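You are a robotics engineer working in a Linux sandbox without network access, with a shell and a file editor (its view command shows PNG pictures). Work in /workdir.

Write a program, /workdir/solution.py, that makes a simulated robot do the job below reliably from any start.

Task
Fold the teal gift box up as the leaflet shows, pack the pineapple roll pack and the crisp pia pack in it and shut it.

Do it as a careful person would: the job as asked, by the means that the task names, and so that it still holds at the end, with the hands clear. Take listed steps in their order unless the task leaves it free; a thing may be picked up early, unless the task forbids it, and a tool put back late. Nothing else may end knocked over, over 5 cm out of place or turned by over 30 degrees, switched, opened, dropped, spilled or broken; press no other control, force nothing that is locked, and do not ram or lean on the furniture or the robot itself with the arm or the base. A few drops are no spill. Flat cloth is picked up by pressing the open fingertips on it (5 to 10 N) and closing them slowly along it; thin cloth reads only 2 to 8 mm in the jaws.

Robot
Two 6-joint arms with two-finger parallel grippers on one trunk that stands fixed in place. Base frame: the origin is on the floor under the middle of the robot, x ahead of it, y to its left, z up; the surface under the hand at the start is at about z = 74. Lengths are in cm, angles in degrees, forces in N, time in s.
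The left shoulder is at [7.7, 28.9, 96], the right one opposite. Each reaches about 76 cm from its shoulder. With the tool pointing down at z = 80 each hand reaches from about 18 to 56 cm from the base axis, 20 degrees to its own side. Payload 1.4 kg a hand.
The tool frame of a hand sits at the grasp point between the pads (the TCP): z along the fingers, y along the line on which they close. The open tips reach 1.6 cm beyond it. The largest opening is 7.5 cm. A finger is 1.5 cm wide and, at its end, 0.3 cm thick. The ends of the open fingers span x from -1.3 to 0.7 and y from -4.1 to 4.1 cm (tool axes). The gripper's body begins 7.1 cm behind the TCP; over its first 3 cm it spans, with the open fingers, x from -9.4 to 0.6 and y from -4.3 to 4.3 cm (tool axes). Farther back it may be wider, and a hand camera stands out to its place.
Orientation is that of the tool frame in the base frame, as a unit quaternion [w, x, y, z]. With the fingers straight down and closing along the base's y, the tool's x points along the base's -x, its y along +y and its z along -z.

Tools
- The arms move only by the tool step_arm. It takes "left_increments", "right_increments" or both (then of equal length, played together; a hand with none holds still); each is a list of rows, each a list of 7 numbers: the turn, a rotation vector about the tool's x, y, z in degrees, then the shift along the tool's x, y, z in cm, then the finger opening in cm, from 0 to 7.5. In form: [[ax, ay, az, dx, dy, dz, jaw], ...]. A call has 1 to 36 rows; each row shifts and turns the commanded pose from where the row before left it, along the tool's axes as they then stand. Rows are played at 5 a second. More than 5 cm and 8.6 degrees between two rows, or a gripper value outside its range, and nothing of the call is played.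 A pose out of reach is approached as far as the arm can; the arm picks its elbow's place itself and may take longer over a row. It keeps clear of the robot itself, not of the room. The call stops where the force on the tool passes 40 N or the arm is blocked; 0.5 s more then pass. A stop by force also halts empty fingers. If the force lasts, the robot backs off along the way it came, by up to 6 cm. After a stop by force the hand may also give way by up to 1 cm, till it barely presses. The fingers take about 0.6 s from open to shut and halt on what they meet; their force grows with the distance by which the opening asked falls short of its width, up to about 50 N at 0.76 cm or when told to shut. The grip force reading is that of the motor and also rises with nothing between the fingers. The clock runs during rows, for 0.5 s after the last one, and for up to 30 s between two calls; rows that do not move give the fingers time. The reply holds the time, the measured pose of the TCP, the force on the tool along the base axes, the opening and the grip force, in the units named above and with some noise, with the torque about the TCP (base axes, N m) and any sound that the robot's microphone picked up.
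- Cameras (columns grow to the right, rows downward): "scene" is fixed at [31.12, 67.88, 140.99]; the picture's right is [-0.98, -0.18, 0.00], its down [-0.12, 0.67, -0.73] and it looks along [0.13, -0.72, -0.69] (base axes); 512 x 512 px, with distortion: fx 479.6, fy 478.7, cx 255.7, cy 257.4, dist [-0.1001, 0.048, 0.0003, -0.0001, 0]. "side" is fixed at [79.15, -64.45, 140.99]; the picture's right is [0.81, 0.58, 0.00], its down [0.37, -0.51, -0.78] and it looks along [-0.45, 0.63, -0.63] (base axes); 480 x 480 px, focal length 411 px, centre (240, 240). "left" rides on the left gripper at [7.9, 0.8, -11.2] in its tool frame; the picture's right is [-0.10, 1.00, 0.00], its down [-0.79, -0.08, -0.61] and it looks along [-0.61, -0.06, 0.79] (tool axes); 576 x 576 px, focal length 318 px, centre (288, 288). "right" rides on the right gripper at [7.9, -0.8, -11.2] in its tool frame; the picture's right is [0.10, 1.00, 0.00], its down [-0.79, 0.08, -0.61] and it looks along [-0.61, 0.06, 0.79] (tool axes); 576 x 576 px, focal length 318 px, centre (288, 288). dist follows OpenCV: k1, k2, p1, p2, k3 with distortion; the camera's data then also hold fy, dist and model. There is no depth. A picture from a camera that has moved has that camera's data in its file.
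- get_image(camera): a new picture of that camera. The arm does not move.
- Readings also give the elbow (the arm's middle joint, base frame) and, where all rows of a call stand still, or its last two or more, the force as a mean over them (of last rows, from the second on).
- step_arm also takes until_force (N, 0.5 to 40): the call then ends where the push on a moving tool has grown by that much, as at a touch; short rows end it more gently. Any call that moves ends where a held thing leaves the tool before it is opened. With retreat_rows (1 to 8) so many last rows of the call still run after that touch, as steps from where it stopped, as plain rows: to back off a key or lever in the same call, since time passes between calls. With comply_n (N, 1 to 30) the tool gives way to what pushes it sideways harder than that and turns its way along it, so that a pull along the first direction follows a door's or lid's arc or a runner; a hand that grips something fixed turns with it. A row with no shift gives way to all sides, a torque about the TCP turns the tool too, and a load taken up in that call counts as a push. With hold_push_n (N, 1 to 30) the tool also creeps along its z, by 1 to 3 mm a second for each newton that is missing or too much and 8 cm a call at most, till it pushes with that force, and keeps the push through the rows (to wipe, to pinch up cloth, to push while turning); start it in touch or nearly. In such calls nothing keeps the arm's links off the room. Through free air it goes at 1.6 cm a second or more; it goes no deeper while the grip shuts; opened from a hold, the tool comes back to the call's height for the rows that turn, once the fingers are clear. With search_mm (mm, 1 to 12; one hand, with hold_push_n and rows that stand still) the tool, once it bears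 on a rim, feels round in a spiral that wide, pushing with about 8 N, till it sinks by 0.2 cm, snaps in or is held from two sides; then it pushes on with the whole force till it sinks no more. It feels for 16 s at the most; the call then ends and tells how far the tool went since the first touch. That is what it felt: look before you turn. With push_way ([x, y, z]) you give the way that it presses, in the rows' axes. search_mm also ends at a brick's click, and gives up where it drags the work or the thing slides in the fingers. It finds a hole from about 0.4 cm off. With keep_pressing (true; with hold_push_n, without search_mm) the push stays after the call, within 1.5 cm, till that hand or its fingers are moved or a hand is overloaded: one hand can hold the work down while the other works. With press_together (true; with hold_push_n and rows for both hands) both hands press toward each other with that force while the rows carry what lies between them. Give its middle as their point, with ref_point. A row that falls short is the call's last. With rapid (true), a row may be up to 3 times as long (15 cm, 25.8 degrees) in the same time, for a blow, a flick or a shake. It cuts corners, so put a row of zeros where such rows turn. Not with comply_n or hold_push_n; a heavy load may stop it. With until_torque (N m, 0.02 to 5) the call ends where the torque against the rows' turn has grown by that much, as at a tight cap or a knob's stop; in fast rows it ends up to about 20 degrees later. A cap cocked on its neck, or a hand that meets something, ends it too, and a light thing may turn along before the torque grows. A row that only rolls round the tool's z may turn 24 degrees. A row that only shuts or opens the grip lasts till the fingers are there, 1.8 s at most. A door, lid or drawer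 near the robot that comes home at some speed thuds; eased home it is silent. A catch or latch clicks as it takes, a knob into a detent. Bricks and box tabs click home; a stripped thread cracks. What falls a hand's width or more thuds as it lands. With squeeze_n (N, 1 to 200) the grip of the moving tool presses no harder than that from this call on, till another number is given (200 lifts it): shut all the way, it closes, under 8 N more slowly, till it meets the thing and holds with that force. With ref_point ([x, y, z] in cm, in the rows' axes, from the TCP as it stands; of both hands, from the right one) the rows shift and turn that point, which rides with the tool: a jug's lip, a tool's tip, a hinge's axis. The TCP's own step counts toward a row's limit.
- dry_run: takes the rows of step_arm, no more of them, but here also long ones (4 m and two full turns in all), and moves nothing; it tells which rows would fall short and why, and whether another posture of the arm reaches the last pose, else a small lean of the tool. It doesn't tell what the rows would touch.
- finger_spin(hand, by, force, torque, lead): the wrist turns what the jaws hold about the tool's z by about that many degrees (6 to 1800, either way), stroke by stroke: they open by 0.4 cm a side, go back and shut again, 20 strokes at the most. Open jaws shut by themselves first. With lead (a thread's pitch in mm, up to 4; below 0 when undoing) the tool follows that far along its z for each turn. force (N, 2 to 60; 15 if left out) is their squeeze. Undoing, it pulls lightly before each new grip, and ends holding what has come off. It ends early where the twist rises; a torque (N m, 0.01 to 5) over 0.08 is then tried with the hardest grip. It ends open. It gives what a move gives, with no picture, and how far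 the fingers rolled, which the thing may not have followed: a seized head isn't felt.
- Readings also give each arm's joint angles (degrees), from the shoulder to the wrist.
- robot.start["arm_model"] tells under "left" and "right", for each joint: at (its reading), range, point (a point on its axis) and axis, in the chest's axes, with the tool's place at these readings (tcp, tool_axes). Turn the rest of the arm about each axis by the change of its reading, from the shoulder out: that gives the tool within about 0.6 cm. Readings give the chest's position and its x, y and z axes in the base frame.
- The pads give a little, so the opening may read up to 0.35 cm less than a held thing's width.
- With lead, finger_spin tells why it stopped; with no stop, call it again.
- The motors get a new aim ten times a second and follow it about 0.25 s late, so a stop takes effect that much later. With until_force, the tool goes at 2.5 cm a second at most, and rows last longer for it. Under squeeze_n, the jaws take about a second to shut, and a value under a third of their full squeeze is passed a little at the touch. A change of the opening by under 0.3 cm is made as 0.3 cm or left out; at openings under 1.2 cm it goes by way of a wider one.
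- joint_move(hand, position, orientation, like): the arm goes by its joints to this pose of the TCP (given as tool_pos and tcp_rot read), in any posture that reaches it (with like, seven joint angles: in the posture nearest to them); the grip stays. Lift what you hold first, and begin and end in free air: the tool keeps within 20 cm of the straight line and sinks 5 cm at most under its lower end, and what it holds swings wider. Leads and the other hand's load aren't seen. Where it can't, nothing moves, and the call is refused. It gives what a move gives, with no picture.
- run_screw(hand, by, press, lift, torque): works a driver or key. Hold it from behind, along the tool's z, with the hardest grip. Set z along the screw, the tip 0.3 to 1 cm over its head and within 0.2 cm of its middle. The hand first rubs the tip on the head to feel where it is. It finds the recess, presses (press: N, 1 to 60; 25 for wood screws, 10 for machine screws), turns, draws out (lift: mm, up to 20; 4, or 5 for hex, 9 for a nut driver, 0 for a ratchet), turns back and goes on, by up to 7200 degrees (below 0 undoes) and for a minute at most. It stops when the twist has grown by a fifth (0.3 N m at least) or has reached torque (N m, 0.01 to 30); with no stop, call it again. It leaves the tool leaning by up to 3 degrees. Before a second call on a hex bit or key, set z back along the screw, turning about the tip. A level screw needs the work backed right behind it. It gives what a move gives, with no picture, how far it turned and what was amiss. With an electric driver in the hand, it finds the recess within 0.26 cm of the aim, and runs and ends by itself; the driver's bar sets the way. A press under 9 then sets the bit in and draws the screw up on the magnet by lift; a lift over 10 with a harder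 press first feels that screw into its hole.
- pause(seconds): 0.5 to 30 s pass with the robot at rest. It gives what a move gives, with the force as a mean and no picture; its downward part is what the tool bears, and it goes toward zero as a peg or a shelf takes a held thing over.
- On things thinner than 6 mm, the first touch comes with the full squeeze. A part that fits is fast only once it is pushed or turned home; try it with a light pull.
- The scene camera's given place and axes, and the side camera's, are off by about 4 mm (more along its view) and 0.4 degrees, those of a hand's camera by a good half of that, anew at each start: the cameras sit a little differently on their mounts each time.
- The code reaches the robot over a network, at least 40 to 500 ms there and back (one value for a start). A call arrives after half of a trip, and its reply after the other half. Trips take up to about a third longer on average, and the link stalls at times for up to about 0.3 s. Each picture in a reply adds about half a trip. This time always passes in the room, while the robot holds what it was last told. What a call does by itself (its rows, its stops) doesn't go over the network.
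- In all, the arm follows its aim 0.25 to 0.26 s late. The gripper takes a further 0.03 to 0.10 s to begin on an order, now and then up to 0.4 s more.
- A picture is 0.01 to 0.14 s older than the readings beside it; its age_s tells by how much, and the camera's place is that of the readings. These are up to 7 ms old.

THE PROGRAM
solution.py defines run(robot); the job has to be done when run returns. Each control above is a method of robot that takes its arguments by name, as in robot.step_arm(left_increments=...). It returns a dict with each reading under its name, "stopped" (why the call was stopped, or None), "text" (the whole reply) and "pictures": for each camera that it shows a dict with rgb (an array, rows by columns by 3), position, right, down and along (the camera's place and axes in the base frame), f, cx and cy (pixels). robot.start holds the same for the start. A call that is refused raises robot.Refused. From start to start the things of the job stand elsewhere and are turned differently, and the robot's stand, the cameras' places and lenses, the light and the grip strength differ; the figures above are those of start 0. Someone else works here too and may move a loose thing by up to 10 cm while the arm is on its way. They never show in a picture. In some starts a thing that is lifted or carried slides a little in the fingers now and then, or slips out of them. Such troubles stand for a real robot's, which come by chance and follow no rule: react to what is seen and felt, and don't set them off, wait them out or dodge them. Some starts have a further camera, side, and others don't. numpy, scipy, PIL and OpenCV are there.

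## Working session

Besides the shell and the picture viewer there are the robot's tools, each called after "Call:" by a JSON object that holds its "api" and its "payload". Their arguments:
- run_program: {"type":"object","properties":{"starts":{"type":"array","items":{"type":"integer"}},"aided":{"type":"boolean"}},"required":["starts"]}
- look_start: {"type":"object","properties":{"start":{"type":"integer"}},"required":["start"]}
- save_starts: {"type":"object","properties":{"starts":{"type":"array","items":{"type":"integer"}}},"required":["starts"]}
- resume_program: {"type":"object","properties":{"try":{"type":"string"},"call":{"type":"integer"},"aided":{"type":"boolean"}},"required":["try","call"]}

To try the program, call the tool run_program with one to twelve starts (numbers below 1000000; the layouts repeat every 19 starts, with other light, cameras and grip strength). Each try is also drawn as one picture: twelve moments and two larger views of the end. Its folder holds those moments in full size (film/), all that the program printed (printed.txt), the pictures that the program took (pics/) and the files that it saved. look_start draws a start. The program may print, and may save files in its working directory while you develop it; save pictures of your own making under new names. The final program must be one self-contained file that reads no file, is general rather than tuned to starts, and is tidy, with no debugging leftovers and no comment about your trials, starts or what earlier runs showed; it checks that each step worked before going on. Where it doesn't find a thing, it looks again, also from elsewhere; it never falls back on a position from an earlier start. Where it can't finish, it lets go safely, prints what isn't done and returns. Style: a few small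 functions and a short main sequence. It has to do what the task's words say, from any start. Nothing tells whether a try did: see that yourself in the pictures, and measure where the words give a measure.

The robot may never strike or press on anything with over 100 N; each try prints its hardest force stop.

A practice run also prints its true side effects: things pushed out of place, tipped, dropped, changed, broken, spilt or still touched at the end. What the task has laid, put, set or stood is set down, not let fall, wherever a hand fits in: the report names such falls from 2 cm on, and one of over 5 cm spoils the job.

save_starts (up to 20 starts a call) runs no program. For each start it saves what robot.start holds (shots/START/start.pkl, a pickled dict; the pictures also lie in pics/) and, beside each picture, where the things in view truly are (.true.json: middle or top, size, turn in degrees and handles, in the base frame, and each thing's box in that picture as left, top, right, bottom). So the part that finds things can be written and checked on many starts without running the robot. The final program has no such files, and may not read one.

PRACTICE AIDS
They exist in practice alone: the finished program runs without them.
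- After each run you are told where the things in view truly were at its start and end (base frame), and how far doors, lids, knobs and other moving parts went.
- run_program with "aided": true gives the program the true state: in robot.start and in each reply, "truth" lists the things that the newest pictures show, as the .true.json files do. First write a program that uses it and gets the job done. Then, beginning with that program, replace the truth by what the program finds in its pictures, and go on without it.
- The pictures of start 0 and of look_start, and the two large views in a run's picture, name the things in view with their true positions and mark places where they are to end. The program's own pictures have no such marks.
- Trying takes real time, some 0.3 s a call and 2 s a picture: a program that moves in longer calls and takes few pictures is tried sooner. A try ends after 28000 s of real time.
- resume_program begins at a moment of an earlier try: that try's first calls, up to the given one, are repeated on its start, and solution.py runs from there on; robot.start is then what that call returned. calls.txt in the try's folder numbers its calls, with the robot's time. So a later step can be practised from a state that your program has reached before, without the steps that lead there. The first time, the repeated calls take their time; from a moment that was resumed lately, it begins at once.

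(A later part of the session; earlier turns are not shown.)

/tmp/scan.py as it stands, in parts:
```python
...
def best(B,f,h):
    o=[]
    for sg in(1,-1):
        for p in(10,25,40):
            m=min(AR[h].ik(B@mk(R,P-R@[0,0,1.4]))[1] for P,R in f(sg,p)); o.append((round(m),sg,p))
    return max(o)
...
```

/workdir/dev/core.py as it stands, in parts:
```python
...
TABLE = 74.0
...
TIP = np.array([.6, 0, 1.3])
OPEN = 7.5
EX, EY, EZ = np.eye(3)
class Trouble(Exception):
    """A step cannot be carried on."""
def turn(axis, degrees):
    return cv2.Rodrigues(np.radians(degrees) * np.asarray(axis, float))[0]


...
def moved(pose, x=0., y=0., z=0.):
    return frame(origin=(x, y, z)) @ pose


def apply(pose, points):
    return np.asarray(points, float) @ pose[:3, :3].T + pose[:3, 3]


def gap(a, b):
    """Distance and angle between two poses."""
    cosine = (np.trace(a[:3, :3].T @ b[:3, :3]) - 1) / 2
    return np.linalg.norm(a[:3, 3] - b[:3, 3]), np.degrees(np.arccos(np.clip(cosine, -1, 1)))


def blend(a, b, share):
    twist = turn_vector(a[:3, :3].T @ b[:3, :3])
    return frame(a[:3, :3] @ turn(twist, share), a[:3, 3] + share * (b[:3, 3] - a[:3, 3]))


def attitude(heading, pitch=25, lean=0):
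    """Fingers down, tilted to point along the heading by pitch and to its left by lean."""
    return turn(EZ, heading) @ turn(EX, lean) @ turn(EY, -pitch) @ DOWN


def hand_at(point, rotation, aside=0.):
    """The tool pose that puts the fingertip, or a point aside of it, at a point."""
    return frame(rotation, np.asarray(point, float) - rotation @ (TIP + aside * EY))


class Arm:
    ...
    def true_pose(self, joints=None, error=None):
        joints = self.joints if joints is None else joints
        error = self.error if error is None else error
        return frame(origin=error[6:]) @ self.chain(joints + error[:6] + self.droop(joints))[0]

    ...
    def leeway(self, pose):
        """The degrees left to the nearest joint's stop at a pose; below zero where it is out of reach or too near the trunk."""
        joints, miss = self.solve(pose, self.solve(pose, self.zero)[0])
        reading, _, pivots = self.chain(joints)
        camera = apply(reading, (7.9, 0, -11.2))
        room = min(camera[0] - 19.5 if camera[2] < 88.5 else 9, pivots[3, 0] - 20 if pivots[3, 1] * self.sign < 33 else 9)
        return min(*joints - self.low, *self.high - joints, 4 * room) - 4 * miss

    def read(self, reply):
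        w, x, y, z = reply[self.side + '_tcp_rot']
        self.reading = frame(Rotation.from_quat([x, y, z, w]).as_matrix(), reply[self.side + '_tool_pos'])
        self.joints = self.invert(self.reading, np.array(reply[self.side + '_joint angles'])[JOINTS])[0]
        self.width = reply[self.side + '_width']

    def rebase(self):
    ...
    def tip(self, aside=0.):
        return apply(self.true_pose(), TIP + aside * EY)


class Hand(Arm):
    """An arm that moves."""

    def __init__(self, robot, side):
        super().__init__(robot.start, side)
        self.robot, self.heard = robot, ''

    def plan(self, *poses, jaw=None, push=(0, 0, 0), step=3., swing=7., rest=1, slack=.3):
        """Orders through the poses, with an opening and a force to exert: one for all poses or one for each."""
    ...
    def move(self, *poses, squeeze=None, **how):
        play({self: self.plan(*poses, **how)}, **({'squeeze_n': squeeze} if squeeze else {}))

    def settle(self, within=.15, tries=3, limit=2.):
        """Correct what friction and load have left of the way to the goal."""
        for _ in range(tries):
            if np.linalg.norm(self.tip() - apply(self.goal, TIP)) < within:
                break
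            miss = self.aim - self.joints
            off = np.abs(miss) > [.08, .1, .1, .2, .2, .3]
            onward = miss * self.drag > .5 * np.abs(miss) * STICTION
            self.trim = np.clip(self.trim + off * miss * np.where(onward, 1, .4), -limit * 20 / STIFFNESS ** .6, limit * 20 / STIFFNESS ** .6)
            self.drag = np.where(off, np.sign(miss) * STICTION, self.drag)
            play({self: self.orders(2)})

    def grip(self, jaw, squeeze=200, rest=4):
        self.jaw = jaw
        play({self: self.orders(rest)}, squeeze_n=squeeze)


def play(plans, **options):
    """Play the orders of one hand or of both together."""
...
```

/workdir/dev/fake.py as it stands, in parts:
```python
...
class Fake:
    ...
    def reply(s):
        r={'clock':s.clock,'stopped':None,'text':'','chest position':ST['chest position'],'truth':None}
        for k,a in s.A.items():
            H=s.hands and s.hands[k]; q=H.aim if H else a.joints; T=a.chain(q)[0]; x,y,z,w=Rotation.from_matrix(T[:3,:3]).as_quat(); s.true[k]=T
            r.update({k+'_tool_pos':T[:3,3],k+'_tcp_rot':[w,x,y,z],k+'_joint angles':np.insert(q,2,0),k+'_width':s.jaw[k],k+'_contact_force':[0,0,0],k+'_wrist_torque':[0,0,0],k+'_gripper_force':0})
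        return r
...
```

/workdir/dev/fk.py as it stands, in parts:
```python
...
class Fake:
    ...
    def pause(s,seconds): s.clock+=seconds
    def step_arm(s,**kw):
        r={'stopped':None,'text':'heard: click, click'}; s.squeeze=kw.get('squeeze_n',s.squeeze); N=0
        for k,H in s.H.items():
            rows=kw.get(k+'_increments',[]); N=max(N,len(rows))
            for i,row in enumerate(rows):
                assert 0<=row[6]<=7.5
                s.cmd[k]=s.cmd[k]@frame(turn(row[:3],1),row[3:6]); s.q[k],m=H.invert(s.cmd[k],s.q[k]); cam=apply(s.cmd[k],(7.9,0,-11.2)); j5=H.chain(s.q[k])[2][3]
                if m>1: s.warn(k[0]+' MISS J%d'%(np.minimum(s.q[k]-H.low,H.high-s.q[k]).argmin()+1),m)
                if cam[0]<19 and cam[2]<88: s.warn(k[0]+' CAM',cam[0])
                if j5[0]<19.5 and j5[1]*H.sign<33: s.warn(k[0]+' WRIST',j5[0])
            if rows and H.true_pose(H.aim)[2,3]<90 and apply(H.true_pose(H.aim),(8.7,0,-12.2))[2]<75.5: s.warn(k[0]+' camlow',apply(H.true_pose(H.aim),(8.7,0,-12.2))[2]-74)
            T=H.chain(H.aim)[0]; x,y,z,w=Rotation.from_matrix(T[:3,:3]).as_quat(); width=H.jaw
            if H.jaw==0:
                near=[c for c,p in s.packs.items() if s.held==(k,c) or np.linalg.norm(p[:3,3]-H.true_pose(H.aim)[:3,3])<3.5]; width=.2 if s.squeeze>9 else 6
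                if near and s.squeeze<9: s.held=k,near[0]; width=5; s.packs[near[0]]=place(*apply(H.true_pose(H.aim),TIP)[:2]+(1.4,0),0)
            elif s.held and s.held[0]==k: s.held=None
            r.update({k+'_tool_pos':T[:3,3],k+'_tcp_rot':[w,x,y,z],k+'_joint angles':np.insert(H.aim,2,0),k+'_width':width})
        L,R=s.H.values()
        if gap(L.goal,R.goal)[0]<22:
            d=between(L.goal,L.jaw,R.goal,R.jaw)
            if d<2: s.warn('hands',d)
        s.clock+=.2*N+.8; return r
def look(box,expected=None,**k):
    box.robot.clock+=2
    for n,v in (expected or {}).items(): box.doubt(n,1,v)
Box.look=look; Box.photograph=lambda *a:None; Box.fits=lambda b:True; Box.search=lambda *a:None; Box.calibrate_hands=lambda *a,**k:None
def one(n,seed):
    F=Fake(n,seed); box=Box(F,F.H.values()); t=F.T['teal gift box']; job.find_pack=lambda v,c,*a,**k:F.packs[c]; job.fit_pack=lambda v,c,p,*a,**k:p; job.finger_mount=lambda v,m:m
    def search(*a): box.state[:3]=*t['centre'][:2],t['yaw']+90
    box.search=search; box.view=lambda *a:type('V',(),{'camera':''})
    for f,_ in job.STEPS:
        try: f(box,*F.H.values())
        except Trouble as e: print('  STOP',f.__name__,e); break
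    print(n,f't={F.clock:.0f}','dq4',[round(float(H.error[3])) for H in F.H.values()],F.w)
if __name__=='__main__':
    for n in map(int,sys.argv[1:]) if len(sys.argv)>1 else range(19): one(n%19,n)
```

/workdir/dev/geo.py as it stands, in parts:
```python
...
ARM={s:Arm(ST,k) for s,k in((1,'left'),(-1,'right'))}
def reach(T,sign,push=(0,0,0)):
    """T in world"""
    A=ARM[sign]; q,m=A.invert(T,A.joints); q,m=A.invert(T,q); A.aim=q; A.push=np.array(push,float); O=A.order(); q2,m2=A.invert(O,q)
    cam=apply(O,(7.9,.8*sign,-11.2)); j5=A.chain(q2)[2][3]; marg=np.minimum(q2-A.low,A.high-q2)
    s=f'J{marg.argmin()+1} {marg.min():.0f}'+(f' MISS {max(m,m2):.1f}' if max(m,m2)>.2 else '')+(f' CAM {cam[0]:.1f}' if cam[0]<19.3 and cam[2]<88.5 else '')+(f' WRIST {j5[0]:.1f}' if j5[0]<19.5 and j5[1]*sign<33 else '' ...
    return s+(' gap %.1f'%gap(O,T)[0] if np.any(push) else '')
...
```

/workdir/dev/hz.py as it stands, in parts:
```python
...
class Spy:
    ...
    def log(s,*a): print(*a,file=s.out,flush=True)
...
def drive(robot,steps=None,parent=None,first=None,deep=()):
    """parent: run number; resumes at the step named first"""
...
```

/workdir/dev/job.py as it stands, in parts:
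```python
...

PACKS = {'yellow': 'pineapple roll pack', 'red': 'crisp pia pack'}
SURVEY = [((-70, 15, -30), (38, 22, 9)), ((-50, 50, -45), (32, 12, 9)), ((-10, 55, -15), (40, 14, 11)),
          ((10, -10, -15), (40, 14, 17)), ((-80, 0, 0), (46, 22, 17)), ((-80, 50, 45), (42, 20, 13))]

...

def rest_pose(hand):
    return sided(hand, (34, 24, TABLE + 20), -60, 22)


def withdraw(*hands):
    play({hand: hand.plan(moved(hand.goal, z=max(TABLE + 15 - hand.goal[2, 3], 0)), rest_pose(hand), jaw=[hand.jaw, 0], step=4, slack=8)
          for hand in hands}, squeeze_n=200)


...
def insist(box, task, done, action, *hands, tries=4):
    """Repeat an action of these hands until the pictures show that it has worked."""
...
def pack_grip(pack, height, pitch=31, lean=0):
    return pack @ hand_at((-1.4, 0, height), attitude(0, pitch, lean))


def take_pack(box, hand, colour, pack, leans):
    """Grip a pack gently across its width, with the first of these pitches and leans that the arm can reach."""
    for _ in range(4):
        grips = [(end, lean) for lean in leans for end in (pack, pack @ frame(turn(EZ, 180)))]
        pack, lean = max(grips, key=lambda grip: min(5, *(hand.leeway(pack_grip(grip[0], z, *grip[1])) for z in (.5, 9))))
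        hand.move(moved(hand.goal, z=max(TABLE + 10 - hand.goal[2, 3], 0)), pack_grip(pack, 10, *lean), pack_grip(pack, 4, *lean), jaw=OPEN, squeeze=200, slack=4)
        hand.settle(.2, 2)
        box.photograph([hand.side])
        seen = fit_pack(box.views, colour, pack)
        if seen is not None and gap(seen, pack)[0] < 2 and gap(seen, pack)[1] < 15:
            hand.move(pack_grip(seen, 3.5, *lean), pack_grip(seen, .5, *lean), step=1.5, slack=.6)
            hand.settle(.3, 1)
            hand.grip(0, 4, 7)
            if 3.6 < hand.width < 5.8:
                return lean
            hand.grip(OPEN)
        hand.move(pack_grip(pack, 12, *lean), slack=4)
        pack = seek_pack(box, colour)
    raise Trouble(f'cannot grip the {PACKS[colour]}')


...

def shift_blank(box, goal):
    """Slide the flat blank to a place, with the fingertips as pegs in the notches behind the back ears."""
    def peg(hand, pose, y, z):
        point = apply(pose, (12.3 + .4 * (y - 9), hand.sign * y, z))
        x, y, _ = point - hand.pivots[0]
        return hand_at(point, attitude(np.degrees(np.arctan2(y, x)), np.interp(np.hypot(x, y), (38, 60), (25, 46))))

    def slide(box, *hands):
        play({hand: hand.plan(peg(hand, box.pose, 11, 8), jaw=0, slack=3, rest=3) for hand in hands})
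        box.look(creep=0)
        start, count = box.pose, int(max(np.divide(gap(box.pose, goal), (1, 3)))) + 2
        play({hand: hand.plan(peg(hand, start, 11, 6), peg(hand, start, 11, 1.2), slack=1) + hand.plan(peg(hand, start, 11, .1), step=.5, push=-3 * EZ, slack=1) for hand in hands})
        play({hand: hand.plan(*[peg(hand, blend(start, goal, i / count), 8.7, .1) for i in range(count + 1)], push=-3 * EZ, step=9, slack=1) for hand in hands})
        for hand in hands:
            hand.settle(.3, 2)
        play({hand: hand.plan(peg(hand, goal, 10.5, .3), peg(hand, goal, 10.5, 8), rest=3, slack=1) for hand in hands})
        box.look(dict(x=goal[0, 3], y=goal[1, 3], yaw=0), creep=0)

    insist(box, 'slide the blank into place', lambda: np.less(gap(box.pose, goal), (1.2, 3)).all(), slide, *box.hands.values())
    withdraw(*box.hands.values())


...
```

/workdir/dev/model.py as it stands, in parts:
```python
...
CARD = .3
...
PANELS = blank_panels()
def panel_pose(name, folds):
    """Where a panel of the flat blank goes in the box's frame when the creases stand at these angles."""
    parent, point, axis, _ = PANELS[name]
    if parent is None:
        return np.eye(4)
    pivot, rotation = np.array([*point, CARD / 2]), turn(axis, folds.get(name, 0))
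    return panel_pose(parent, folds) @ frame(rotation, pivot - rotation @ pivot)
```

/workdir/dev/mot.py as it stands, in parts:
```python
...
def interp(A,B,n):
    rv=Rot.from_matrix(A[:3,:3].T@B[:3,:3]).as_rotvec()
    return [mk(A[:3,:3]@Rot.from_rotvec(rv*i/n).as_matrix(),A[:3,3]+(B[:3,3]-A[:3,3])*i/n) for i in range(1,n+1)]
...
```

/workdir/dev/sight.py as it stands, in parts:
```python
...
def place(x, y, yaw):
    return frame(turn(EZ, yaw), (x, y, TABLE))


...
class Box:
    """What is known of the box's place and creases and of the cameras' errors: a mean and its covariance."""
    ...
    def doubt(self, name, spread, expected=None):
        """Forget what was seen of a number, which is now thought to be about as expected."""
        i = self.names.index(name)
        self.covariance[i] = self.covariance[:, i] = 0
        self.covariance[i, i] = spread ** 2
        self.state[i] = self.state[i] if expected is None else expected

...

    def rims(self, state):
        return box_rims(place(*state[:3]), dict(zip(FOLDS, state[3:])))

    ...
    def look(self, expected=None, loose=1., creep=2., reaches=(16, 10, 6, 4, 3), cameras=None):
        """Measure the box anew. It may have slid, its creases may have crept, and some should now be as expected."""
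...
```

```bash
cd /workdir
cp dev/job.py dev/job_088.py
python3 - <<'EOF'
import re
p='/workdir/dev/core.py'; s=open(p).read()
s=s.replace("""        self.width = reply[self.side + '_width']
""","""        self.width, self.squeeze = reply[self.side + '_width'], reply[self.side + '_gripper_force']
""")
s=s.replace("""        return apply(self.true_pose(), TIP + aside * EY)

""","""        return apply(self.true_pose(), TIP + aside * EY)

    def lag(self):
        return np.linalg.norm(self.tip() - apply(self.goal, TIP))

    def level(self, height):
        \"\"\"Correct the calibration by a touch: the fingertip stands at this height.\"\"\"
        self.error[8] += np.clip(height - self.tip()[2], -.4, .4)
        self.goal = self.true_pose(self.aim)

""")
s=s.replace("""            if np.linalg.norm(self.tip() - apply(self.goal, TIP)) < within:
                break
""","""            if self.lag() < within:
                break
            if self.lag() > 5:
                raise Trouble(f'the {self.side} hand is caught')
""")
open(p,'w').write(s)
p='/workdir/dev/sight.py'; s=open(p).read()
s=s.replace("""    def rims(self, state):
""","""    def height(self, name):
        \"\"\"How high the middle of a panel stands over the table.\"\"\"
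        return apply(panel_pose(name, self.folds), (*np.mean(PANELS[name][3], 0), CARD / 2))[2]

    def rims(self, state):
""")
open(p,'w').write(s)
p='/workdir/dev/job.py'; s=open(p).read()
head=s[:s.index('def shift_blank')]
head=head.replace("PACKS = {'yellow': 'pineapple roll pack', 'red': 'crisp pia pack'}\n","PACKS = {'yellow': 'pineapple roll pack', 'red': 'crisp pia pack'}\nPACK_WIDTH, PACK_GIVE = 5.2, {'yellow': .55, 'red': .06}\n")
head=head.replace("""            hand.grip(0, 4, 7)
            if 3.6 < hand.width < 5.8:
                return lean
""","""            if grip_gently(hand, PACK_GIVE[colour]):
                return lean
""")
head=head.replace("def take_pack(","""def grip_gently(hand, give):
    \"\"\"Close on a pack by the opening alone, a little narrower each time, until it is felt.\"\"\"
    hand.grip(PACK_WIDTH + .6, 6, 3)
    slop = hand.width - hand.jaw
    for share in 1, 1.5, 2, 2.5:
        hand.grip(PACK_WIDTH - share * give - slop, 6, 3)
        if hand.squeeze > 1.6:
            return True
        hand.grip(PACK_WIDTH + .6, 6, 2)
    return False


def take_pack(""")
head=head.replace("def rest_pose(hand):","""def pinch(hand, x, y, slant, off=0.):
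    \"\"\"The tool pose, on the flat blank, that takes a panel by its faces from the hand's side and the blank's end.\"\"\"
    end, out, cosine, sine = np.sign(x) * EX, hand.sign * EY, np.cos(np.radians(slant)), np.sin(np.radians(slant))
    along, across = -cosine * end - sine * out, cosine * out - sine * end
    return hand_at((x, hand.sign * y, CARD / 2 + off), np.c_[across, np.cross(along, across), along])


def crease(length, angle):
    \"\"\"The moment in N cm that bends a crease of this length to an angle.\"\"\"
    return .022 * length * min(angle, .37 * angle + 8.2)


def rest_pose(hand):""")
tail='''def shift_blank(box, x):
    """Slide the flat blank square before the robot, with the fingertips as pegs in the notches behind the back ears."""
    goal = place(x, 0, 0)

    def peg(hand, pose, y, z):
        point = apply(pose, (12.3 + .4 * (y - 9), hand.sign * y, z))
        ahead, aside, _ = point - hand.pivots[0]
        return hand_at(point, attitude(np.degrees(np.arctan2(aside, ahead)), np.interp(np.hypot(ahead, aside), (38, 60), (22, 46))))

    def slide(box, *hands):
        play({hand: hand.plan(peg(hand, box.pose, 11, 8), jaw=0, slack=3, rest=3) for hand in hands})
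        box.look(creep=0)
        start, lift = box.pose, dict.fromkeys(hands, .15)
        play({hand: hand.plan(peg(hand, start, 11, 6), peg(hand, start, 11, 1.2), slack=1)
              + hand.plan(peg(hand, start, 11, -.25), step=.4, push=-3 * EZ, slack=1, rest=3) for hand in hands})
        for hand in hands:
            hand.level(TABLE)
        play({hand: hand.plan(peg(hand, start, 11, .5), peg(hand, start, 9.8, .2), step=.5, slack=1) for hand in hands})
        way = max(gap(peg(hand, start, 8.7, 0), peg(hand, goal, 8.7, 0))[0] for hand in hands)
        for share in np.linspace(0, 1 + .5 / way, int(way / 3) + 2):
            play({hand: hand.plan(peg(hand, blend(start, goal, share), 8.7, lift[hand]), step=1, slack=1) for hand in hands})
            lift = {hand: lift[hand] + .12 * (hand.lag() > 1.8) for hand in hands}
        for hand in hands:
            hand.settle(.5, 1)
        play({hand: hand.plan(peg(hand, goal, 9.5, .8), peg(hand, goal, 10.5, 8), rest=3, slack=1) for hand in hands})
        box.look(dict(x=x, y=0, yaw=0), creep=0)

    insist(box, 'slide the blank into place', lambda: np.less(gap(box.pose, goal), (1.3, 4)).all(), slide, *box.hands.values(), tries=6)
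    withdraw(*box.hands.values())


def pry(box, hand, flap, edge, out, heading, pitch, top, least):
    """Lift a flat flap to a height: one finger stands behind its crease while the other draws its edge up."""
    side, foot = np.sign(turn(EZ, heading) @ EY @ out), np.array([*edge, CARD]) + out * (.7 - OPEN)

    def at(z, lift, width=OPEN):
        return box.pose @ hand_at(foot + z * EZ, attitude(heading, pitch, side * lift), -side * width / 2)

    def lever(box, hand):
        hand.move(at(7, -1.5), jaw=OPEN, squeeze=200, slack=3, rest=3)
        box.look()
        hand.move(at(5, -1.5), at(1.2, -1.5))
        hand.settle()
        hand.move(at(.1, -1.5), at(0, -1.5), push=[-3 * EZ, -25 * EZ], step=.5)
        hand.move(at(0, 1.5, 6.8), push=-25 * EZ, jaw=0, swing=.5, squeeze=4)
        hand.move(at(0, top, 6.7), push=-25 * EZ, swing=3, squeeze=8, slack=1)
        hand.move(at(.2, top, 6.6), at(2, top), at(8, top / 2), jaw=OPEN, squeeze=200, slack=3, rest=3)
        box.look({flap: max(box[flap], 14)})

    insist(box, f'lift the {flap} flap', lambda: box.height(flap) > least, lever, hand, tries=6)
    withdraw(hand)


def pry_front(box, hand):
    pry(box, hand, 'front', (-11.85, -3.5), -EX, 90, 15, 38, 1.7)


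def set_up(box, left, right):
    """Bring the blank within reach. If its front will then overhang the table, that is lifted first."""
    box.look(creep=0)
    if box['x'] > 37:
        shift_blank(box, min(box['x'], 41))
        pry_front(box, right)
    shift_blank(box, np.clip(box['x'], 28, 35.5))


def lift_back(box, hand, helper):
    """Slip a finger under the raised wing and lift the lid, and the back wall with it, while the helper holds the base."""
    def at(wall, y, x=15.75, z=-.1, lid=0):
        return box.pose @ hand_at(apply(panel_pose('lid', {'back': wall, 'lid': lid}), (x, y, z)), attitude(0, max(10 - wall / 5, 0), -55))

    def hold(z):
        return box.pose @ hand_at((-2.2, -4, z), attitude(75, 30))

    helper.move(hold(7), hold(1.3), jaw=6.5, slack=1)
    helper.move(hold(.4), hold(.2), push=[-3 * EZ, -15 * EZ], step=.5, slack=1, rest=3)
    box.look()
    hand.move(at(0, 13.2, 16.25, 7.3), at(0, 13.2, 16.25, 1.3), jaw=0, slack=1)
    hand.move(at(0, 13, 16.25, .4), step=.5)
    hand.settle()
    hand.move(at(0, 11, 16.25, .4), at(0, 9.8, 16.25, 1.15), at(0, 8.5, 15.95, .85), at(0, 7.2, z=.45), push=-2 * EY, step=.5)
    walls = 8, 15, 22, 32, 42, 55, 68, 80, 92
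    forces = [turn(EY, -wall) @ EZ * (crease(16, wall) + 9 * np.cos(np.radians(wall))) / 9.9 - 2 * EY for wall in walls]
    hand.move(*[at(wall, 6.8, lid=wall / 7) for wall in walls], push=forces, step=1)
    hand.settle(.6, 1)
    hand.move(at(75, 6.8), at(55, 7), at(38, 7.3), at(36, 10, z=-.85), at(36, 14, z=-.85))
    helper.move(hold(.6), hold(7), slack=1)
    withdraw(hand, helper)
    box.look({'back': 40, 'left wing': 20})


def push_on(box, hand):
    """Push the blank away from the robot by the foot of its back wall."""
    def at(pose, x, z):
        return pose @ hand_at((x, 0, z), attitude(0, 25))

    goal = place(35.5, 0, 0)
    hand.move(at(box.pose, 2, 7), at(box.pose, 4.5, 1.5), jaw=OPEN, slack=1)
    hand.move(at(box.pose, 4.8, .5), step=.5)
    hand.move(at(box.pose, 6, .5), at(goal, 6, .5), step=1, push=[EX, 2 * EX])
    hand.settle(.4, 1)
    hand.move(at(goal, 5.5, 1), at(goal, 5, 2), at(goal, 3, 8), step=1, rest=3)
    box.look(dict(x=35.5))


def lift_flaps(box, left, right):
    """Get every panel that has to be taken hold of off the table."""
    def lift(box, *hands):
        pry(box, left, 'left wing', (18.3, 12.35), EY, 0, 30, 38, .65)
        lift_back(box, *hands)

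    insist(box, 'lift the back wall', lambda: box['back'] > 30, lift, left, right)
    insist(box, 'push the blank on', lambda: box['x'] > 34.5, push_on, right)
    pry_front(box, right)
    for hand in right, left:
        pry(box, hand, hand.side + ' inner', (0, 20.9 * hand.sign), hand.sign * EY, 0, 15, 42, .75)


def twist_wall(box, hand, wall, grip, bend, least, leave):
    """Take a wall by its ear and hold it bent far over, until it stays standing."""
    ear = f'{hand.side} {wall} ear'

    def at(angle, out=0., sink=0., bent=None):
        bent = np.interp(angle, (40, 90, 157), (bend, 0, -22)) if bent is None else bent
        return moved(pose @ panel_pose(ear, {wall: angle, ear: bent}) @ moved(grip, y=hand.sign * out), z=-sink)

    def near(out):
        return hand_at(apply(at(max(box[wall], 27), out, bent=box[ear]), TIP), at(first)[:3, :3])

    pose, first = box.pose, max(box[wall], 41)
    hand.move(moved(at(75, 6), z=4), moved(near(3.5), z=2), jaw=2.6, squeeze=200, slack=3, rest=3)
    box.look()
    pose = box.pose
    hand.move(near(3.5), step=1, slack=1)
    hand.settle(.2, 2)
    hand.move(near(0), step=1, slack=1)
    hand.settle(.3, 1)
    for dwell in 20, 30, 30:
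        hand.grip(0, 30)
        if hand.width < .1:
            raise Trouble(f'the {ear} is not between the fingers')
        hand.move(*[at(angle, sink=.2) for angle in np.linspace(first, 157, 14)], push=-3 * EZ, slack=2)
        hand.settle(.2, 1)
        box.robot.pause(seconds=dwell)
        first = least + 2
        hand.move(*[at(angle, sink=.2) for angle in np.linspace(157, first, 8)[1:]], push=-EZ, slack=2)
        hand.move(at(first), jaw=3.2, rest=4)
        box.look({wall: first, ear: 0})
        if box[wall] > least:
            break
    hand.grip(0, 30)
    hand.move(at(leave, bent=0), step=1, slack=1)
    hand.grip(2.6)
    hand.move(at(leave, 4, bent=0), moved(at(leave, 6, bent=0), z=5), slack=3)
    withdraw(hand)
    box.look({wall: leave, ear: 0})


def lid_grip(hand, pose, wall, y=5.5, off=0., slant=63):
    return pose @ panel_pose('lid', {'back': wall}) @ pinch(hand, 17.2, y, slant, off)


def carry(box, hand):
    """Draw the box by its lid to where the other hand can twist the front wall."""
    def at(pose, *where):
        return lid_grip(hand, pose, *where, slant=53)

    wall, goal = max(box['back'], 70), place(42.5, 1, 0)
    hand.move(at(box.pose, wall, 14, 1), jaw=6, squeeze=200, slack=3)
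    hand.move(at(box.pose, wall, 5.5, 1), at(box.pose, wall), step=1.5, slack=3)
    hand.settle(.3, 1)
    hand.grip(0, 40)
    hand.move(at(goal, 88), step=1, slack=1)
    hand.settle(.2, 2)
    hand.grip(5)
    hand.move(at(goal, 85, 14), slack=3)
    withdraw(hand)
    box.look({'x': 42.5, 'y': 1, 'yaw': 0, 'back': 80, 'left wing': 14})


def keep_in_place(box, hand):
    insist(box, 'move the box into reach', lambda: np.less(gap(box.pose, place(42.5, 1, 0)), (1.3, 5)).all(), carry, hand)


def raise_walls(box, left, right):
    insist(box, 'stand the back wall up', lambda: box['back'] > 70,
           lambda box, hand: twist_wall(box, hand, 'back', pinch(hand, 9.35, 11.2, 58), 18, 76, 82), right)
    keep_in_place(box, left)
    insist(box, 'stand the front wall up', lambda: box['front'] > 62,
           lambda box, hand: twist_wall(box, hand, 'front', pinch(hand, -9.45, 11.8, 61), 15, 85, 70), right)


STEPS = [(survey, 'find the blank'), (park_packs, 'lay the packs aside'), (set_up, 'slide the blank into place'),
         (lift_flaps, 'lift the flaps'), (raise_walls, 'stand the front and back walls up')]
'''
open(p,'w').write(head+tail)
p='/workdir/dev/fk.py'; s=open(p).read()
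s=s.replace("""            if H.jaw==0:
                near=[c for c,p in s.packs.items() if s.held==(k,c) or np.linalg.norm(p[:3,3]-H.true_pose(H.aim)[:3,3])<3.5]; width=.2 if s.squeeze>9 else 6
                if near and s.squeeze<9: s.held=k,near[0]; width=5;""","""            if H.jaw<5.2:
                near=[c for c,p in s.packs.items() if s.held==(k,c) or np.linalg.norm(p[:3,3]-H.true_pose(H.aim)[:3,3])<3.5]; width=max(.2,H.jaw) if s.squeeze>9 else 6
                if near and s.squeeze<9: s.held=k,near[0]; width=5;""")
s=s.replace("k+'_width':width})","k+'_width':width,k+'_gripper_force':3})")
s=s.replace("box.doubt(n,1,v)","box.doubt(n,1,26 if n=='front' and v<26 else v)")
s=s.replace("Box.look=look;","Hand.level=lambda *a:None; Box.look=look;")
open(p,'w').write(s)
EOF
time dev/py dev/fk.py
```

```text
Trouble while trying to lift the front flap: the right hand cannot reach [34. -3. 77.]
Trouble while trying to lift the front flap: the right hand cannot reach [34. -3. 77.]
Trouble while trying to lift the front flap: the right hand cannot reach [34. -3. 77.]
Trouble while trying to lift the front flap: the right hand cannot reach [34. -3. 77.]
Trouble while trying to lift the front flap: the right hand cannot reach [34. -3. 77.]
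Trouble while trying to lift the front flap: the right hand cannot reach [34. -3. 77.]
  STOP set_up could not lift the front flap
0 t=214 dq4 [0, -6] {}
Trouble while trying to lift the left wing flap: the left hand cannot reach [54.  7. 77.]
Trouble while trying to lift the left wing flap: the left hand cannot reach [54.  7. 77.]
Trouble while trying to lift the left wing flap: the left hand cannot reach [54.  7. 77.]
Trouble while trying to lift the left wing flap: the left hand cannot reach [54.  7. 77.]
Trouble while trying to lift the left wing flap: the left hand cannot reach [54.  7. 77.]
Trouble while trying to lift the left wing flap: the left hand cannot reach [54.  7. 77.]
Trouble while trying to lift the back wall: could not lift the left wing flap
Trouble while trying to lift the left wing flap: the left hand cannot reach [54.  7. 77.]
Trouble while trying to lift the left wing flap: the left hand cannot reach [54.  7. 77.]
Trouble while trying to lift the left wing flap: the left hand cannot reach [54.  7. 77.]
Trouble while trying to lift the left wing flap: the left hand cannot reach [54.  7. 77.]
Trouble while trying to lift the left wing flap: the left hand cannot reach [54.  7. 77.]
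Trouble while trying to lift the left wing flap: the left hand cannot reach [54.  7. 77.]
Trouble while trying to lift the back wall: could not lift the left wing flap
Trouble while trying to lift the left wing flap: the left hand cannot reach [54.  7. 77.]
Trouble while trying to lift the left wing flap: the left hand cannot reach [54.  7. 77.]
Trouble while trying to lift the left wing flap: the left hand cannot reach [54.  7. 77.]
Trouble while trying to lift the left wing flap: the left hand cannot reach [54.  7. 77.]
Trouble while trying to lift the left wing flap: the left hand cannot reach [54.  7. 77.]
Trouble while trying to lift the left wing flap: the left hand cannot reach [54.  7. 77.]
Trouble while trying to lift the back wall: could not lift the left wing flap
Trouble while trying to lift the left wing flap: the left hand cannot reach [54.  7. 77.]
Trouble while trying to lift the left wing flap: the left hand cannot reach [54.  7. 77.]
Trouble while trying to lift the left wing flap: the left hand cannot reach [54.  7. 77.]
Trouble while trying to lift the left wing flap: the left hand cannot reach [54.  7. 77.]
Trouble while trying to lift the left wing flap: the left hand cannot reach [54.  7. 77.]
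Trouble while trying to lift the left wing flap: the left hand cannot reach [54.  7. 77.]
Trouble while trying to lift the back wall: could not lift the left wing flap
  STOP lift_flaps could not lift the back wall
1 t=688 dq4 [-4, -2] {}
2 t=376 dq4 [-6, -1] {}
Trouble while trying to lift the left wing flap: the left hand cannot reach [54.  7. 77.]
Trouble while trying to lift the left wing flap: the left hand cannot reach [54.  7. 77.]
Trouble while trying to lift the left wing flap: the left hand cannot reach [54.  7. 77.]
Trouble while trying to lift the left wing flap: the left hand cannot reach [54.  7. 77.]
Trouble while trying to lift the left wing flap: the left hand cannot reach [54.  7. 77.]
Trouble while trying to lift the left wing flap: the left hand cannot reach [54.  7. 77.]
Trouble while trying to lift the back wall: could not lift the left wing flap
Trouble while trying to lift the left wing flap: the left hand cannot reach [54.  7. 77.]
Trouble while trying to lift the left wing flap: the left hand cannot reach [54.  7. 77.]
Trouble while trying to lift the left wing flap: the left hand cannot reach [54.  7. 77.]
Trouble while trying to lift the left wing flap: the left hand cannot reach [54.  7. 77.]
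Trouble while trying to lift the left wing flap: the left hand cannot reach [54.  7. 77.]
Trouble while trying to lift the left wing flap: the left hand cannot reach [54.  7. 77.]
Trouble while trying to lift the back wall: could not lift the left wing flap
Trouble while trying to lift the left wing flap: the left hand cannot reach [54.  7. 77.]
Trouble while trying to lift the left wing flap: the left hand cannot reach [54.  7. 77.]
Trouble while trying to lift the left wing flap: the left hand cannot reach [54.  7. 77.]
Trouble while trying to lift the left wing flap: the left hand cannot reach [54.  7. 77.]
Trouble while trying to lift the left wing flap: the left hand cannot reach [54.  7. 77.]
Trouble while trying to lift the left wing flap: the left hand cannot reach [54.  7. 77.]
Trouble while trying to lift the back wall: could not lift the left wing flap
Trouble while trying to lift the left wing flap: the left hand cannot reach [54.  7. 77.]
Trouble while trying to lift the left wing flap: the left hand cannot reach [54.  7. 77.]
Trouble while trying to lift the left wing flap: the left hand cannot reach [54.  7. 77.]
Trouble while trying to lift the left wing flap: the left hand cannot reach [54.  7. 77.]
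Trouble while trying to lift the left wing flap: the left hand cannot reach [54.  7. 77.]
Trouble while trying to lift the left wing flap: the left hand cannot reach [54.  7. 77.]
Trouble while trying to lift the back wall: could not lift the left wing flap
  STOP lift_flaps could not lift the back wall
3 t=697 dq4 [-2, -1] {}
4 t=376 dq4 [2, 1] {'lift_back:223 r CAM': 19.0}
5 t=384 dq4 [1, -3] {}
Trouble while trying to lift the left wing flap: the left hand cannot reach [54.  7. 77.]
Trouble while trying to lift the left wing flap: the left hand cannot reach [54.  7. 77.]
Trouble while trying to lift the left wing flap: the left hand cannot reach [54.  7. 77.]
Trouble while trying to lift the left wing flap: the left hand cannot reach [54.  7. 77.]
Trouble while trying to lift the left wing flap: the left hand cannot reach [54.  7. 77.]
Trouble while trying to lift the left wing flap: the left hand cannot reach [54.  7. 77.]
Trouble while trying to lift the back wall: could not lift the left wing flap
Trouble while trying to lift the left wing flap: the left hand cannot reach [54.  7. 77.]
Trouble while trying to lift the left wing flap: the left hand cannot reach [54.  7. 77.]
Trouble while trying to lift the left wing flap: the left hand cannot reach [54.  7. 77.]
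Trouble while trying to lift the left wing flap: the left hand cannot reach [54.  7. 77.]
Trouble while trying to lift the left wing flap: the left hand cannot reach [54.  7. 77.]
Trouble while trying to lift the left wing flap: the left hand cannot reach [54.  7. 77.]
Trouble while trying to lift the back wall: could not lift the left wing flap
Trouble while trying to lift the left wing flap: the left hand cannot reach [54.  7. 77.]
Trouble while trying to lift the left wing flap: the left hand cannot reach [54.  7. 77.]
Trouble while trying to lift the left wing flap: the left hand cannot reach [54.  7. 77.]
Trouble while trying to lift the left wing flap: the left hand cannot reach [54.  7. 77.]
Trouble while trying to lift the left wing flap: the left hand cannot reach [54.  7. 77.]
Trouble while trying to lift the left wing flap: the left hand cannot reach [54.  7. 77.]
Trouble while trying to lift the back wall: could not lift the left wing flap
Trouble while trying to lift the left wing flap: the left hand cannot reach [54.  7. 77.]
Trouble while trying to lift the left wing flap: the left hand cannot reach [54.  7. 77.]
Trouble while trying to lift the left wing flap: the left hand cannot reach [54.  7. 77.]
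Trouble while trying to lift the left wing flap: the left hand cannot reach [54.  7. 77.]
Trouble while trying to lift the left wing flap: the left hand cannot reach [54.  7. 77.]
Trouble while trying to lift the left wing flap: the left hand cannot reach [54.  7. 77.]
Trouble while trying to lift the back wall: could not lift the left wing flap
  STOP lift_flaps could not lift the back wall
6 t=689 dq4 [0, -3] {}
Trouble while trying to lift the left wing flap: the left hand cannot reach [54.  7. 77.]
Trouble while trying to lift the left wing flap: the left hand cannot reach [54.  7. 77.]
Trouble while trying to lift the left wing flap: the left hand cannot reach [54.  7. 77.]
Trouble while trying to lift the left wing flap: the left hand cannot reach [54.  7. 77.]
Trouble while trying to lift the left wing flap: the left hand cannot reach [54.  7. 77.]
Trouble while trying to lift the left wing flap: the left hand cannot reach [54.  7. 77.]
Trouble while trying to lift the back wall: could not lift the left wing flap
Trouble while trying to lift the left wing flap: the left hand cannot reach [54.  7. 77.]
Trouble while trying to lift the left wing flap: the left hand cannot reach [54.  7. 77.]
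Trouble while trying to lift the left wing flap: the left hand cannot reach [54.  7. 77.]
Trouble while trying to lift the left wing flap: the left hand cannot reach [54.  7. 77.]
Trouble while trying to lift the left wing flap: the left hand cannot reach [54.  7. 77.]
Trouble while trying to lift the left wing flap: the left hand cannot reach [54.  7. 77.]
Trouble while trying to lift the back wall: could not lift the left wing flap
Trouble while trying to lift the left wing flap: the left hand cannot reach [54.  7. 77.]
Trouble while trying to lift the left wing flap: the left hand cannot reach [54.  7. 77.]
Trouble while trying to lift the left wing flap: the left hand cannot reach [54.  7. 77.]
Trouble while trying to lift the left wing flap: the left hand cannot reach [54.  7. 77.]
Trouble while trying to lift the left wing flap: the left hand cannot reach [54.  7. 77.]
Trouble while trying to lift the left wing flap: the left hand cannot reach [54.  7. 77.]
Trouble while trying to lift the back wall: could not lift the left wing flap
Trouble while trying to lift the left wing flap: the left hand cannot reach [54.  7. 77.]
Trouble while trying to lift the left wing flap: the left hand cannot reach [54.  7. 77.]
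Trouble while trying to lift the left wing flap: the left hand cannot reach [54.  7. 77.]
Trouble while trying to lift the left wing flap: the left hand cannot reach [54.  7. 77.]
Trouble while trying to lift the left wing flap: the left hand cannot reach [54.  7. 77.]
Trouble while trying to lift the left wing flap: the left hand cannot reach [54.  7. 77.]
Trouble while trying to lift the back wall: could not lift the left wing flap
  STOP lift_flaps could not lift the back wall
7 t=691 dq4 [-3, 0] {}
8 t=374 dq4 [-1, 3] {'lift_back:223 r CAM': 18.4, 'push_on:245 r CAM': 18.4}
9 t=379 dq4 [2, 0] {}
10 t=376 dq4 [1, -1] {}
11 t=374 dq4 [-2, 2] {}
12 t=378 dq4 [2, -6] {}
13 t=385 dq4 [0, -1] {}
Trouble while trying to lift the left wing flap: the left hand cannot reach [54.  7. 77.]
Trouble while trying to lift the left wing flap: the left hand cannot reach [54.  7. 77.]
Trouble while trying to lift the left wing flap: the left hand cannot reach [54.  7. 77.]
Trouble while trying to lift the left wing flap: the left hand cannot reach [54.  7. 77.]
Trouble while trying to lift the left wing flap: the left hand cannot reach [54.  7. 77.]
Trouble while trying to lift the left wing flap: the left hand cannot reach [54.  7. 77.]
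Trouble while trying to lift the back wall: could not lift the left wing flap
Trouble while trying to lift the left wing flap: the left hand cannot reach [54.  7. 77.]
Trouble while trying to lift the left wing flap: the left hand cannot reach [54.  7. 77.]
Trouble while trying to lift the left wing flap: the left hand cannot reach [54.  7. 77.]
Trouble while trying to lift the left wing flap: the left hand cannot reach [54.  7. 77.]
Trouble while trying to lift the left wing flap: the left hand cannot reach [54.  7. 77.]
Trouble while trying to lift the left wing flap: the left hand cannot reach [54.  7. 77.]
Trouble while trying to lift the back wall: could not lift the left wing flap
Trouble while trying to lift the left wing flap: the left hand cannot reach [54.  7. 77.]
Trouble while trying to lift the left wing flap: the left hand cannot reach [54.  7. 77.]
Trouble while trying to lift the left wing flap: the left hand cannot reach [54.  7. 77.]
Trouble while trying to lift the left wing flap: the left hand cannot reach [54.  7. 77.]
Trouble while trying to lift the left wing flap: the left hand cannot reach [54.  7. 77.]
Trouble while trying to lift the left wing flap: the left hand cannot reach [54.  7. 77.]
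Trouble while trying to lift the back wall: could not lift the left wing flap
Trouble while trying to lift the left wing flap: the left hand cannot reach [54.  7. 77.]
Trouble while trying to lift the left wing flap: the left hand cannot reach [54.  7. 77.]
Trouble while trying to lift the left wing flap: the left hand cannot reach [54.  7. 77.]
Trouble while trying to lift the left wing flap: the left hand cannot reach [54.  7. 77.]
Trouble while trying to lift the left wing flap: the left hand cannot reach [54.  7. 77.]
Trouble while trying to lift the left wing flap: the left hand cannot reach [54.  7. 77.]
Trouble while trying to lift the back wall: could not lift the left wing flap
  STOP lift_flaps could not lift the back wall
14 t=681 dq4 [-6, 1] {}
15 t=372 dq4 [-2, 1] {'take_pack:118 l CAM': 18.7, 'grip_gently:98 l CAM': 18.6, 'grip_gently:101 l CAM': 18.6}
16 t=369 dq4 [3, -1] {}
17 t=380 dq4 [-4, -6] {}
18 t=379 dq4 [-4, 2] {}
real	1m5.477s
user	1m3.571s
sys	0m0.202s
```

```bash
cd /workdir && python3 - <<'EOF'
p='/workdir/dev/fk.py'; s=open(p).read()
s=s.replace("def one(n,seed):","""def insist(box,task,done,action,*hands,tries=4):
    for _ in range(2):
        if done(): return
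        action(box,*hands)
    if not done(): print('  not done:',task)
job.insist=insist
def one(n,seed):""")
s=s.replace("except Trouble as e: print('  STOP',f.__name__,e); break","except Trouble as e: print('  STOP',[f'{t.name}:{t.lineno}' for t in traceback.extract_tb(e.__traceback__) if t.filename.endswith('job.py')][-1],e); break")
s=s.replace("    for n in map(int,sys.argv[1:]) if len(sys.argv)>1 else range(19): one(n%19,n)","""    from multiprocessing import Pool
    Pool(4).starmap(one,[(n%19,n) for n in (map(int,sys.argv[1:]) if len(sys.argv)>1 else range(19))])""")
open(p,'w').write(s)
EOF
nproc; cat > /tmp/t.py <<'EOF'
from geo import *
from job import *
def lw(sign,T):
    A=ARM[sign]; o=[]
    for d in(-6,0,6):
        A.error=np.zeros(9); A.error[3]=d; A.error[6:]=A.reading[:3,3]-A.true_pose()[:3,3]; o.append(round(A.leeway(T)))
    A.error=np.zeros(9); return o
def pryat(x,edge,out,heading,pitch,lift,width=6.7):
    side, foot = np.sign(turn(EZ, heading) @ EY @ out), np.array([*edge, CARD]) + out * (.7 - OPEN)
    return place(x,0,0)@hand_at(foot, attitude(heading, pitch, side * lift), -side * width / 2)
print('wing')
for x in 28,31,33,35.5:
    print(x,[(p,lw(1,pryat(x,(18.3,12.35),EY,0,p,-1.5,7.5))[0::2],lw(1,pryat(x,(18.3,12.35),EY,0,p,38))[0::2]) for p in(30,36,42)])
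print('front')
for x in 34.5,35.5,38,41,43:
    print(x,[(p,lw(-1,pryat(x,(-11.85,-3.5),-EX,90,p,-1.5,7.5))[0::2],lw(-1,pryat(x,(-11.85,-3.5),-EX,90,p,38))[0::2]) for p in(5,15,25)], reach(pryat(x,(-11.85,-3.5),-EX,90,15,38),-1))
print('inner')
for x in 34.5,36.5: print(x,[lw(s,pryat(x,(0,20.9*s),s*EY,0,15,l))[0::2] for s in(1,-1) for l in(0,42)])
EOF
dev/py /tmp/t.py
```

```text
2
wing
28 [(30, [60, 56], [20, 38]), (36, [57, 52], [35, 35]), (42, [55, 47], [32, 32])]
31 [(30, [65, 67], [10, 38]), (36, [68, 60], [33, 35]), (42, [66, 53], [33, 33])]
33 [(30, [60, 72], [-33, 38]), (36, [65, 65], [23, 36]), (42, [67, 58], [34, 33])]
35.5 [(30, [51, 68], [-73, 27]), (36, [61, 71], [2, 36]), (42, [63, 65], [30, 34])]
front
34.5 [(5, [29, 11], [-6, 21]), (15, [26, 8], [8, 30]), (25, [24, 6], [19, 40])] J4 20
35.5 [(5, [33, 15], [-12, 19]), (15, [30, 12], [6, 28]), (25, [28, 9], [17, 38])] J4 18
38 [(5, [43, 25], [-37, 13]), (15, [40, 22], [-3, 23]), (25, [38, 19], [10, 33])] J4 12
41 [(5, [43, 36], [-48, 6]), (15, [52, 34], [-31, 16]), (25, [50, 31], [1, 26])] J4 4
43 [(5, [41, 44], [-50, -2]), (15, [53, 42], [-39, 10]), (25, [58, 39], [-13, 21])] J4 0 MISS 1.6
inner
34.5 [[22, 17], [20, 15], [23, 16], [21, 14]]
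36.5 [[30, 25], [19, 23], [31, 24], [20, 22]]
```

```bash
cd /workdir && python3 - <<'EOF'
p='/workdir/dev/job.py'; s=open(p).read()
s=s.replace("""def rest_pose(hand):""","""def easiest(hand, options, poses):
    \"\"\"The first option whose poses the arm reaches with ease, or else the one that it reaches best.\"\"\"
    return max(options, key=lambda option: min(5, *map(hand.leeway, poses(option))))


def rest_pose(hand):""")
s=s.replace("""        pack, lean = max(grips, key=lambda grip: min(5, *(hand.leeway(pack_grip(grip[0], z, *grip[1])) for z in (.5, 9))))
""","""        pack, lean = easiest(hand, grips, lambda grip: [pack_grip(grip[0], z, *grip[1]) for z in (.5, 9)])
""")
s=s.replace("""    def at(z, lift, width=OPEN):
        return box.pose @ hand_at(foot + z * EZ, attitude(heading, pitch, side * lift), -side * width / 2)

    def lever(box, hand):
""","""    pitch = easiest(hand, pitch + np.arange(0, 16, 5), lambda pitch: [box.pose @ hand_at(foot, attitude(heading, pitch, side * top), -side * 3.4)])

    def at(z, lift, width=OPEN):
        return box.pose @ hand_at(foot + z * EZ, attitude(heading, pitch, side * lift), -side * width / 2)

    def lever(box, hand):
""").replace("out * (.7 - OPEN)\n\n    pitch","out * (.7 - OPEN)\n    pitch")
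s=s.replace("shift_blank(box, np.clip(box['x'], 28, 35.5))","shift_blank(box, np.clip(box['x'], 28.5, 35))")
s=s.replace("hand.move(at(box.pose, 2, 7), at(box.pose, 4.5, 1.5)","hand.move(at(box.pose, 3, 7), at(box.pose, 4.5, 1.5)")
open(p,'w').write(s)
EOF
sed -i 's/Pool(4)/Pool(2)/' dev/fk.py; time dev/py dev/fk.py 0 1 3 4 7 8 14 15 17 18 2>&1 | cut -c1-250
```

```text
3 t=388 dq4 [-2, -1] {}
4 t=376 dq4 [2, 1] {'lift_back:229 r CAM': 19.0}
14 t=381 dq4 [-6, 1] {}
15 t=372 dq4 [-2, 1] {'take_pack:123 l CAM': 18.7, 'grip_gently:103 l CAM': 18.6, 'grip_gently:106 l CAM': 18.6}
real	0m19.815s
user	0m31.184s
sys	0m0.161s
```

```bash
cd /workdir && sed -i "s/for H in F.H.values()\],F.w)/for H in F.H.values()],F.w,flush=True)/" dev/fk.py && sed -i 's/hand_at((-2.2, -4, z), attitude(75, 30))/hand_at((-1.8, -4, z), attitude(80, 30))/' dev/job.py && cat > solution.py <<'EOF'
import sys; sys.path.insert(0,'/workdir/dev')
import hz
def run(robot): hz.drive(robot)
EOF
cat > dev/lg <<'EOF'
#!/bin/bash
# dev/lg RUN [from-step]: looks and stops of all starts of a run
for d in /workdir/runs/$1_start*; do echo "--- ${d##*_}"; sed -n "/^== ${2:-survey}/,\$p" $d/log.txt | grep -E '^[#!=]' | grep -vE "${3:-survey:}" | sed -E 's/ after call / @/; s/\[ +/[/g; s/ +/ /g; s/^(#[0-9]+) [a-z_<>]*>/\1 /' | cut -c1-190; done
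EOF
chmod +x dev/lg
```

```text
(no output)
```

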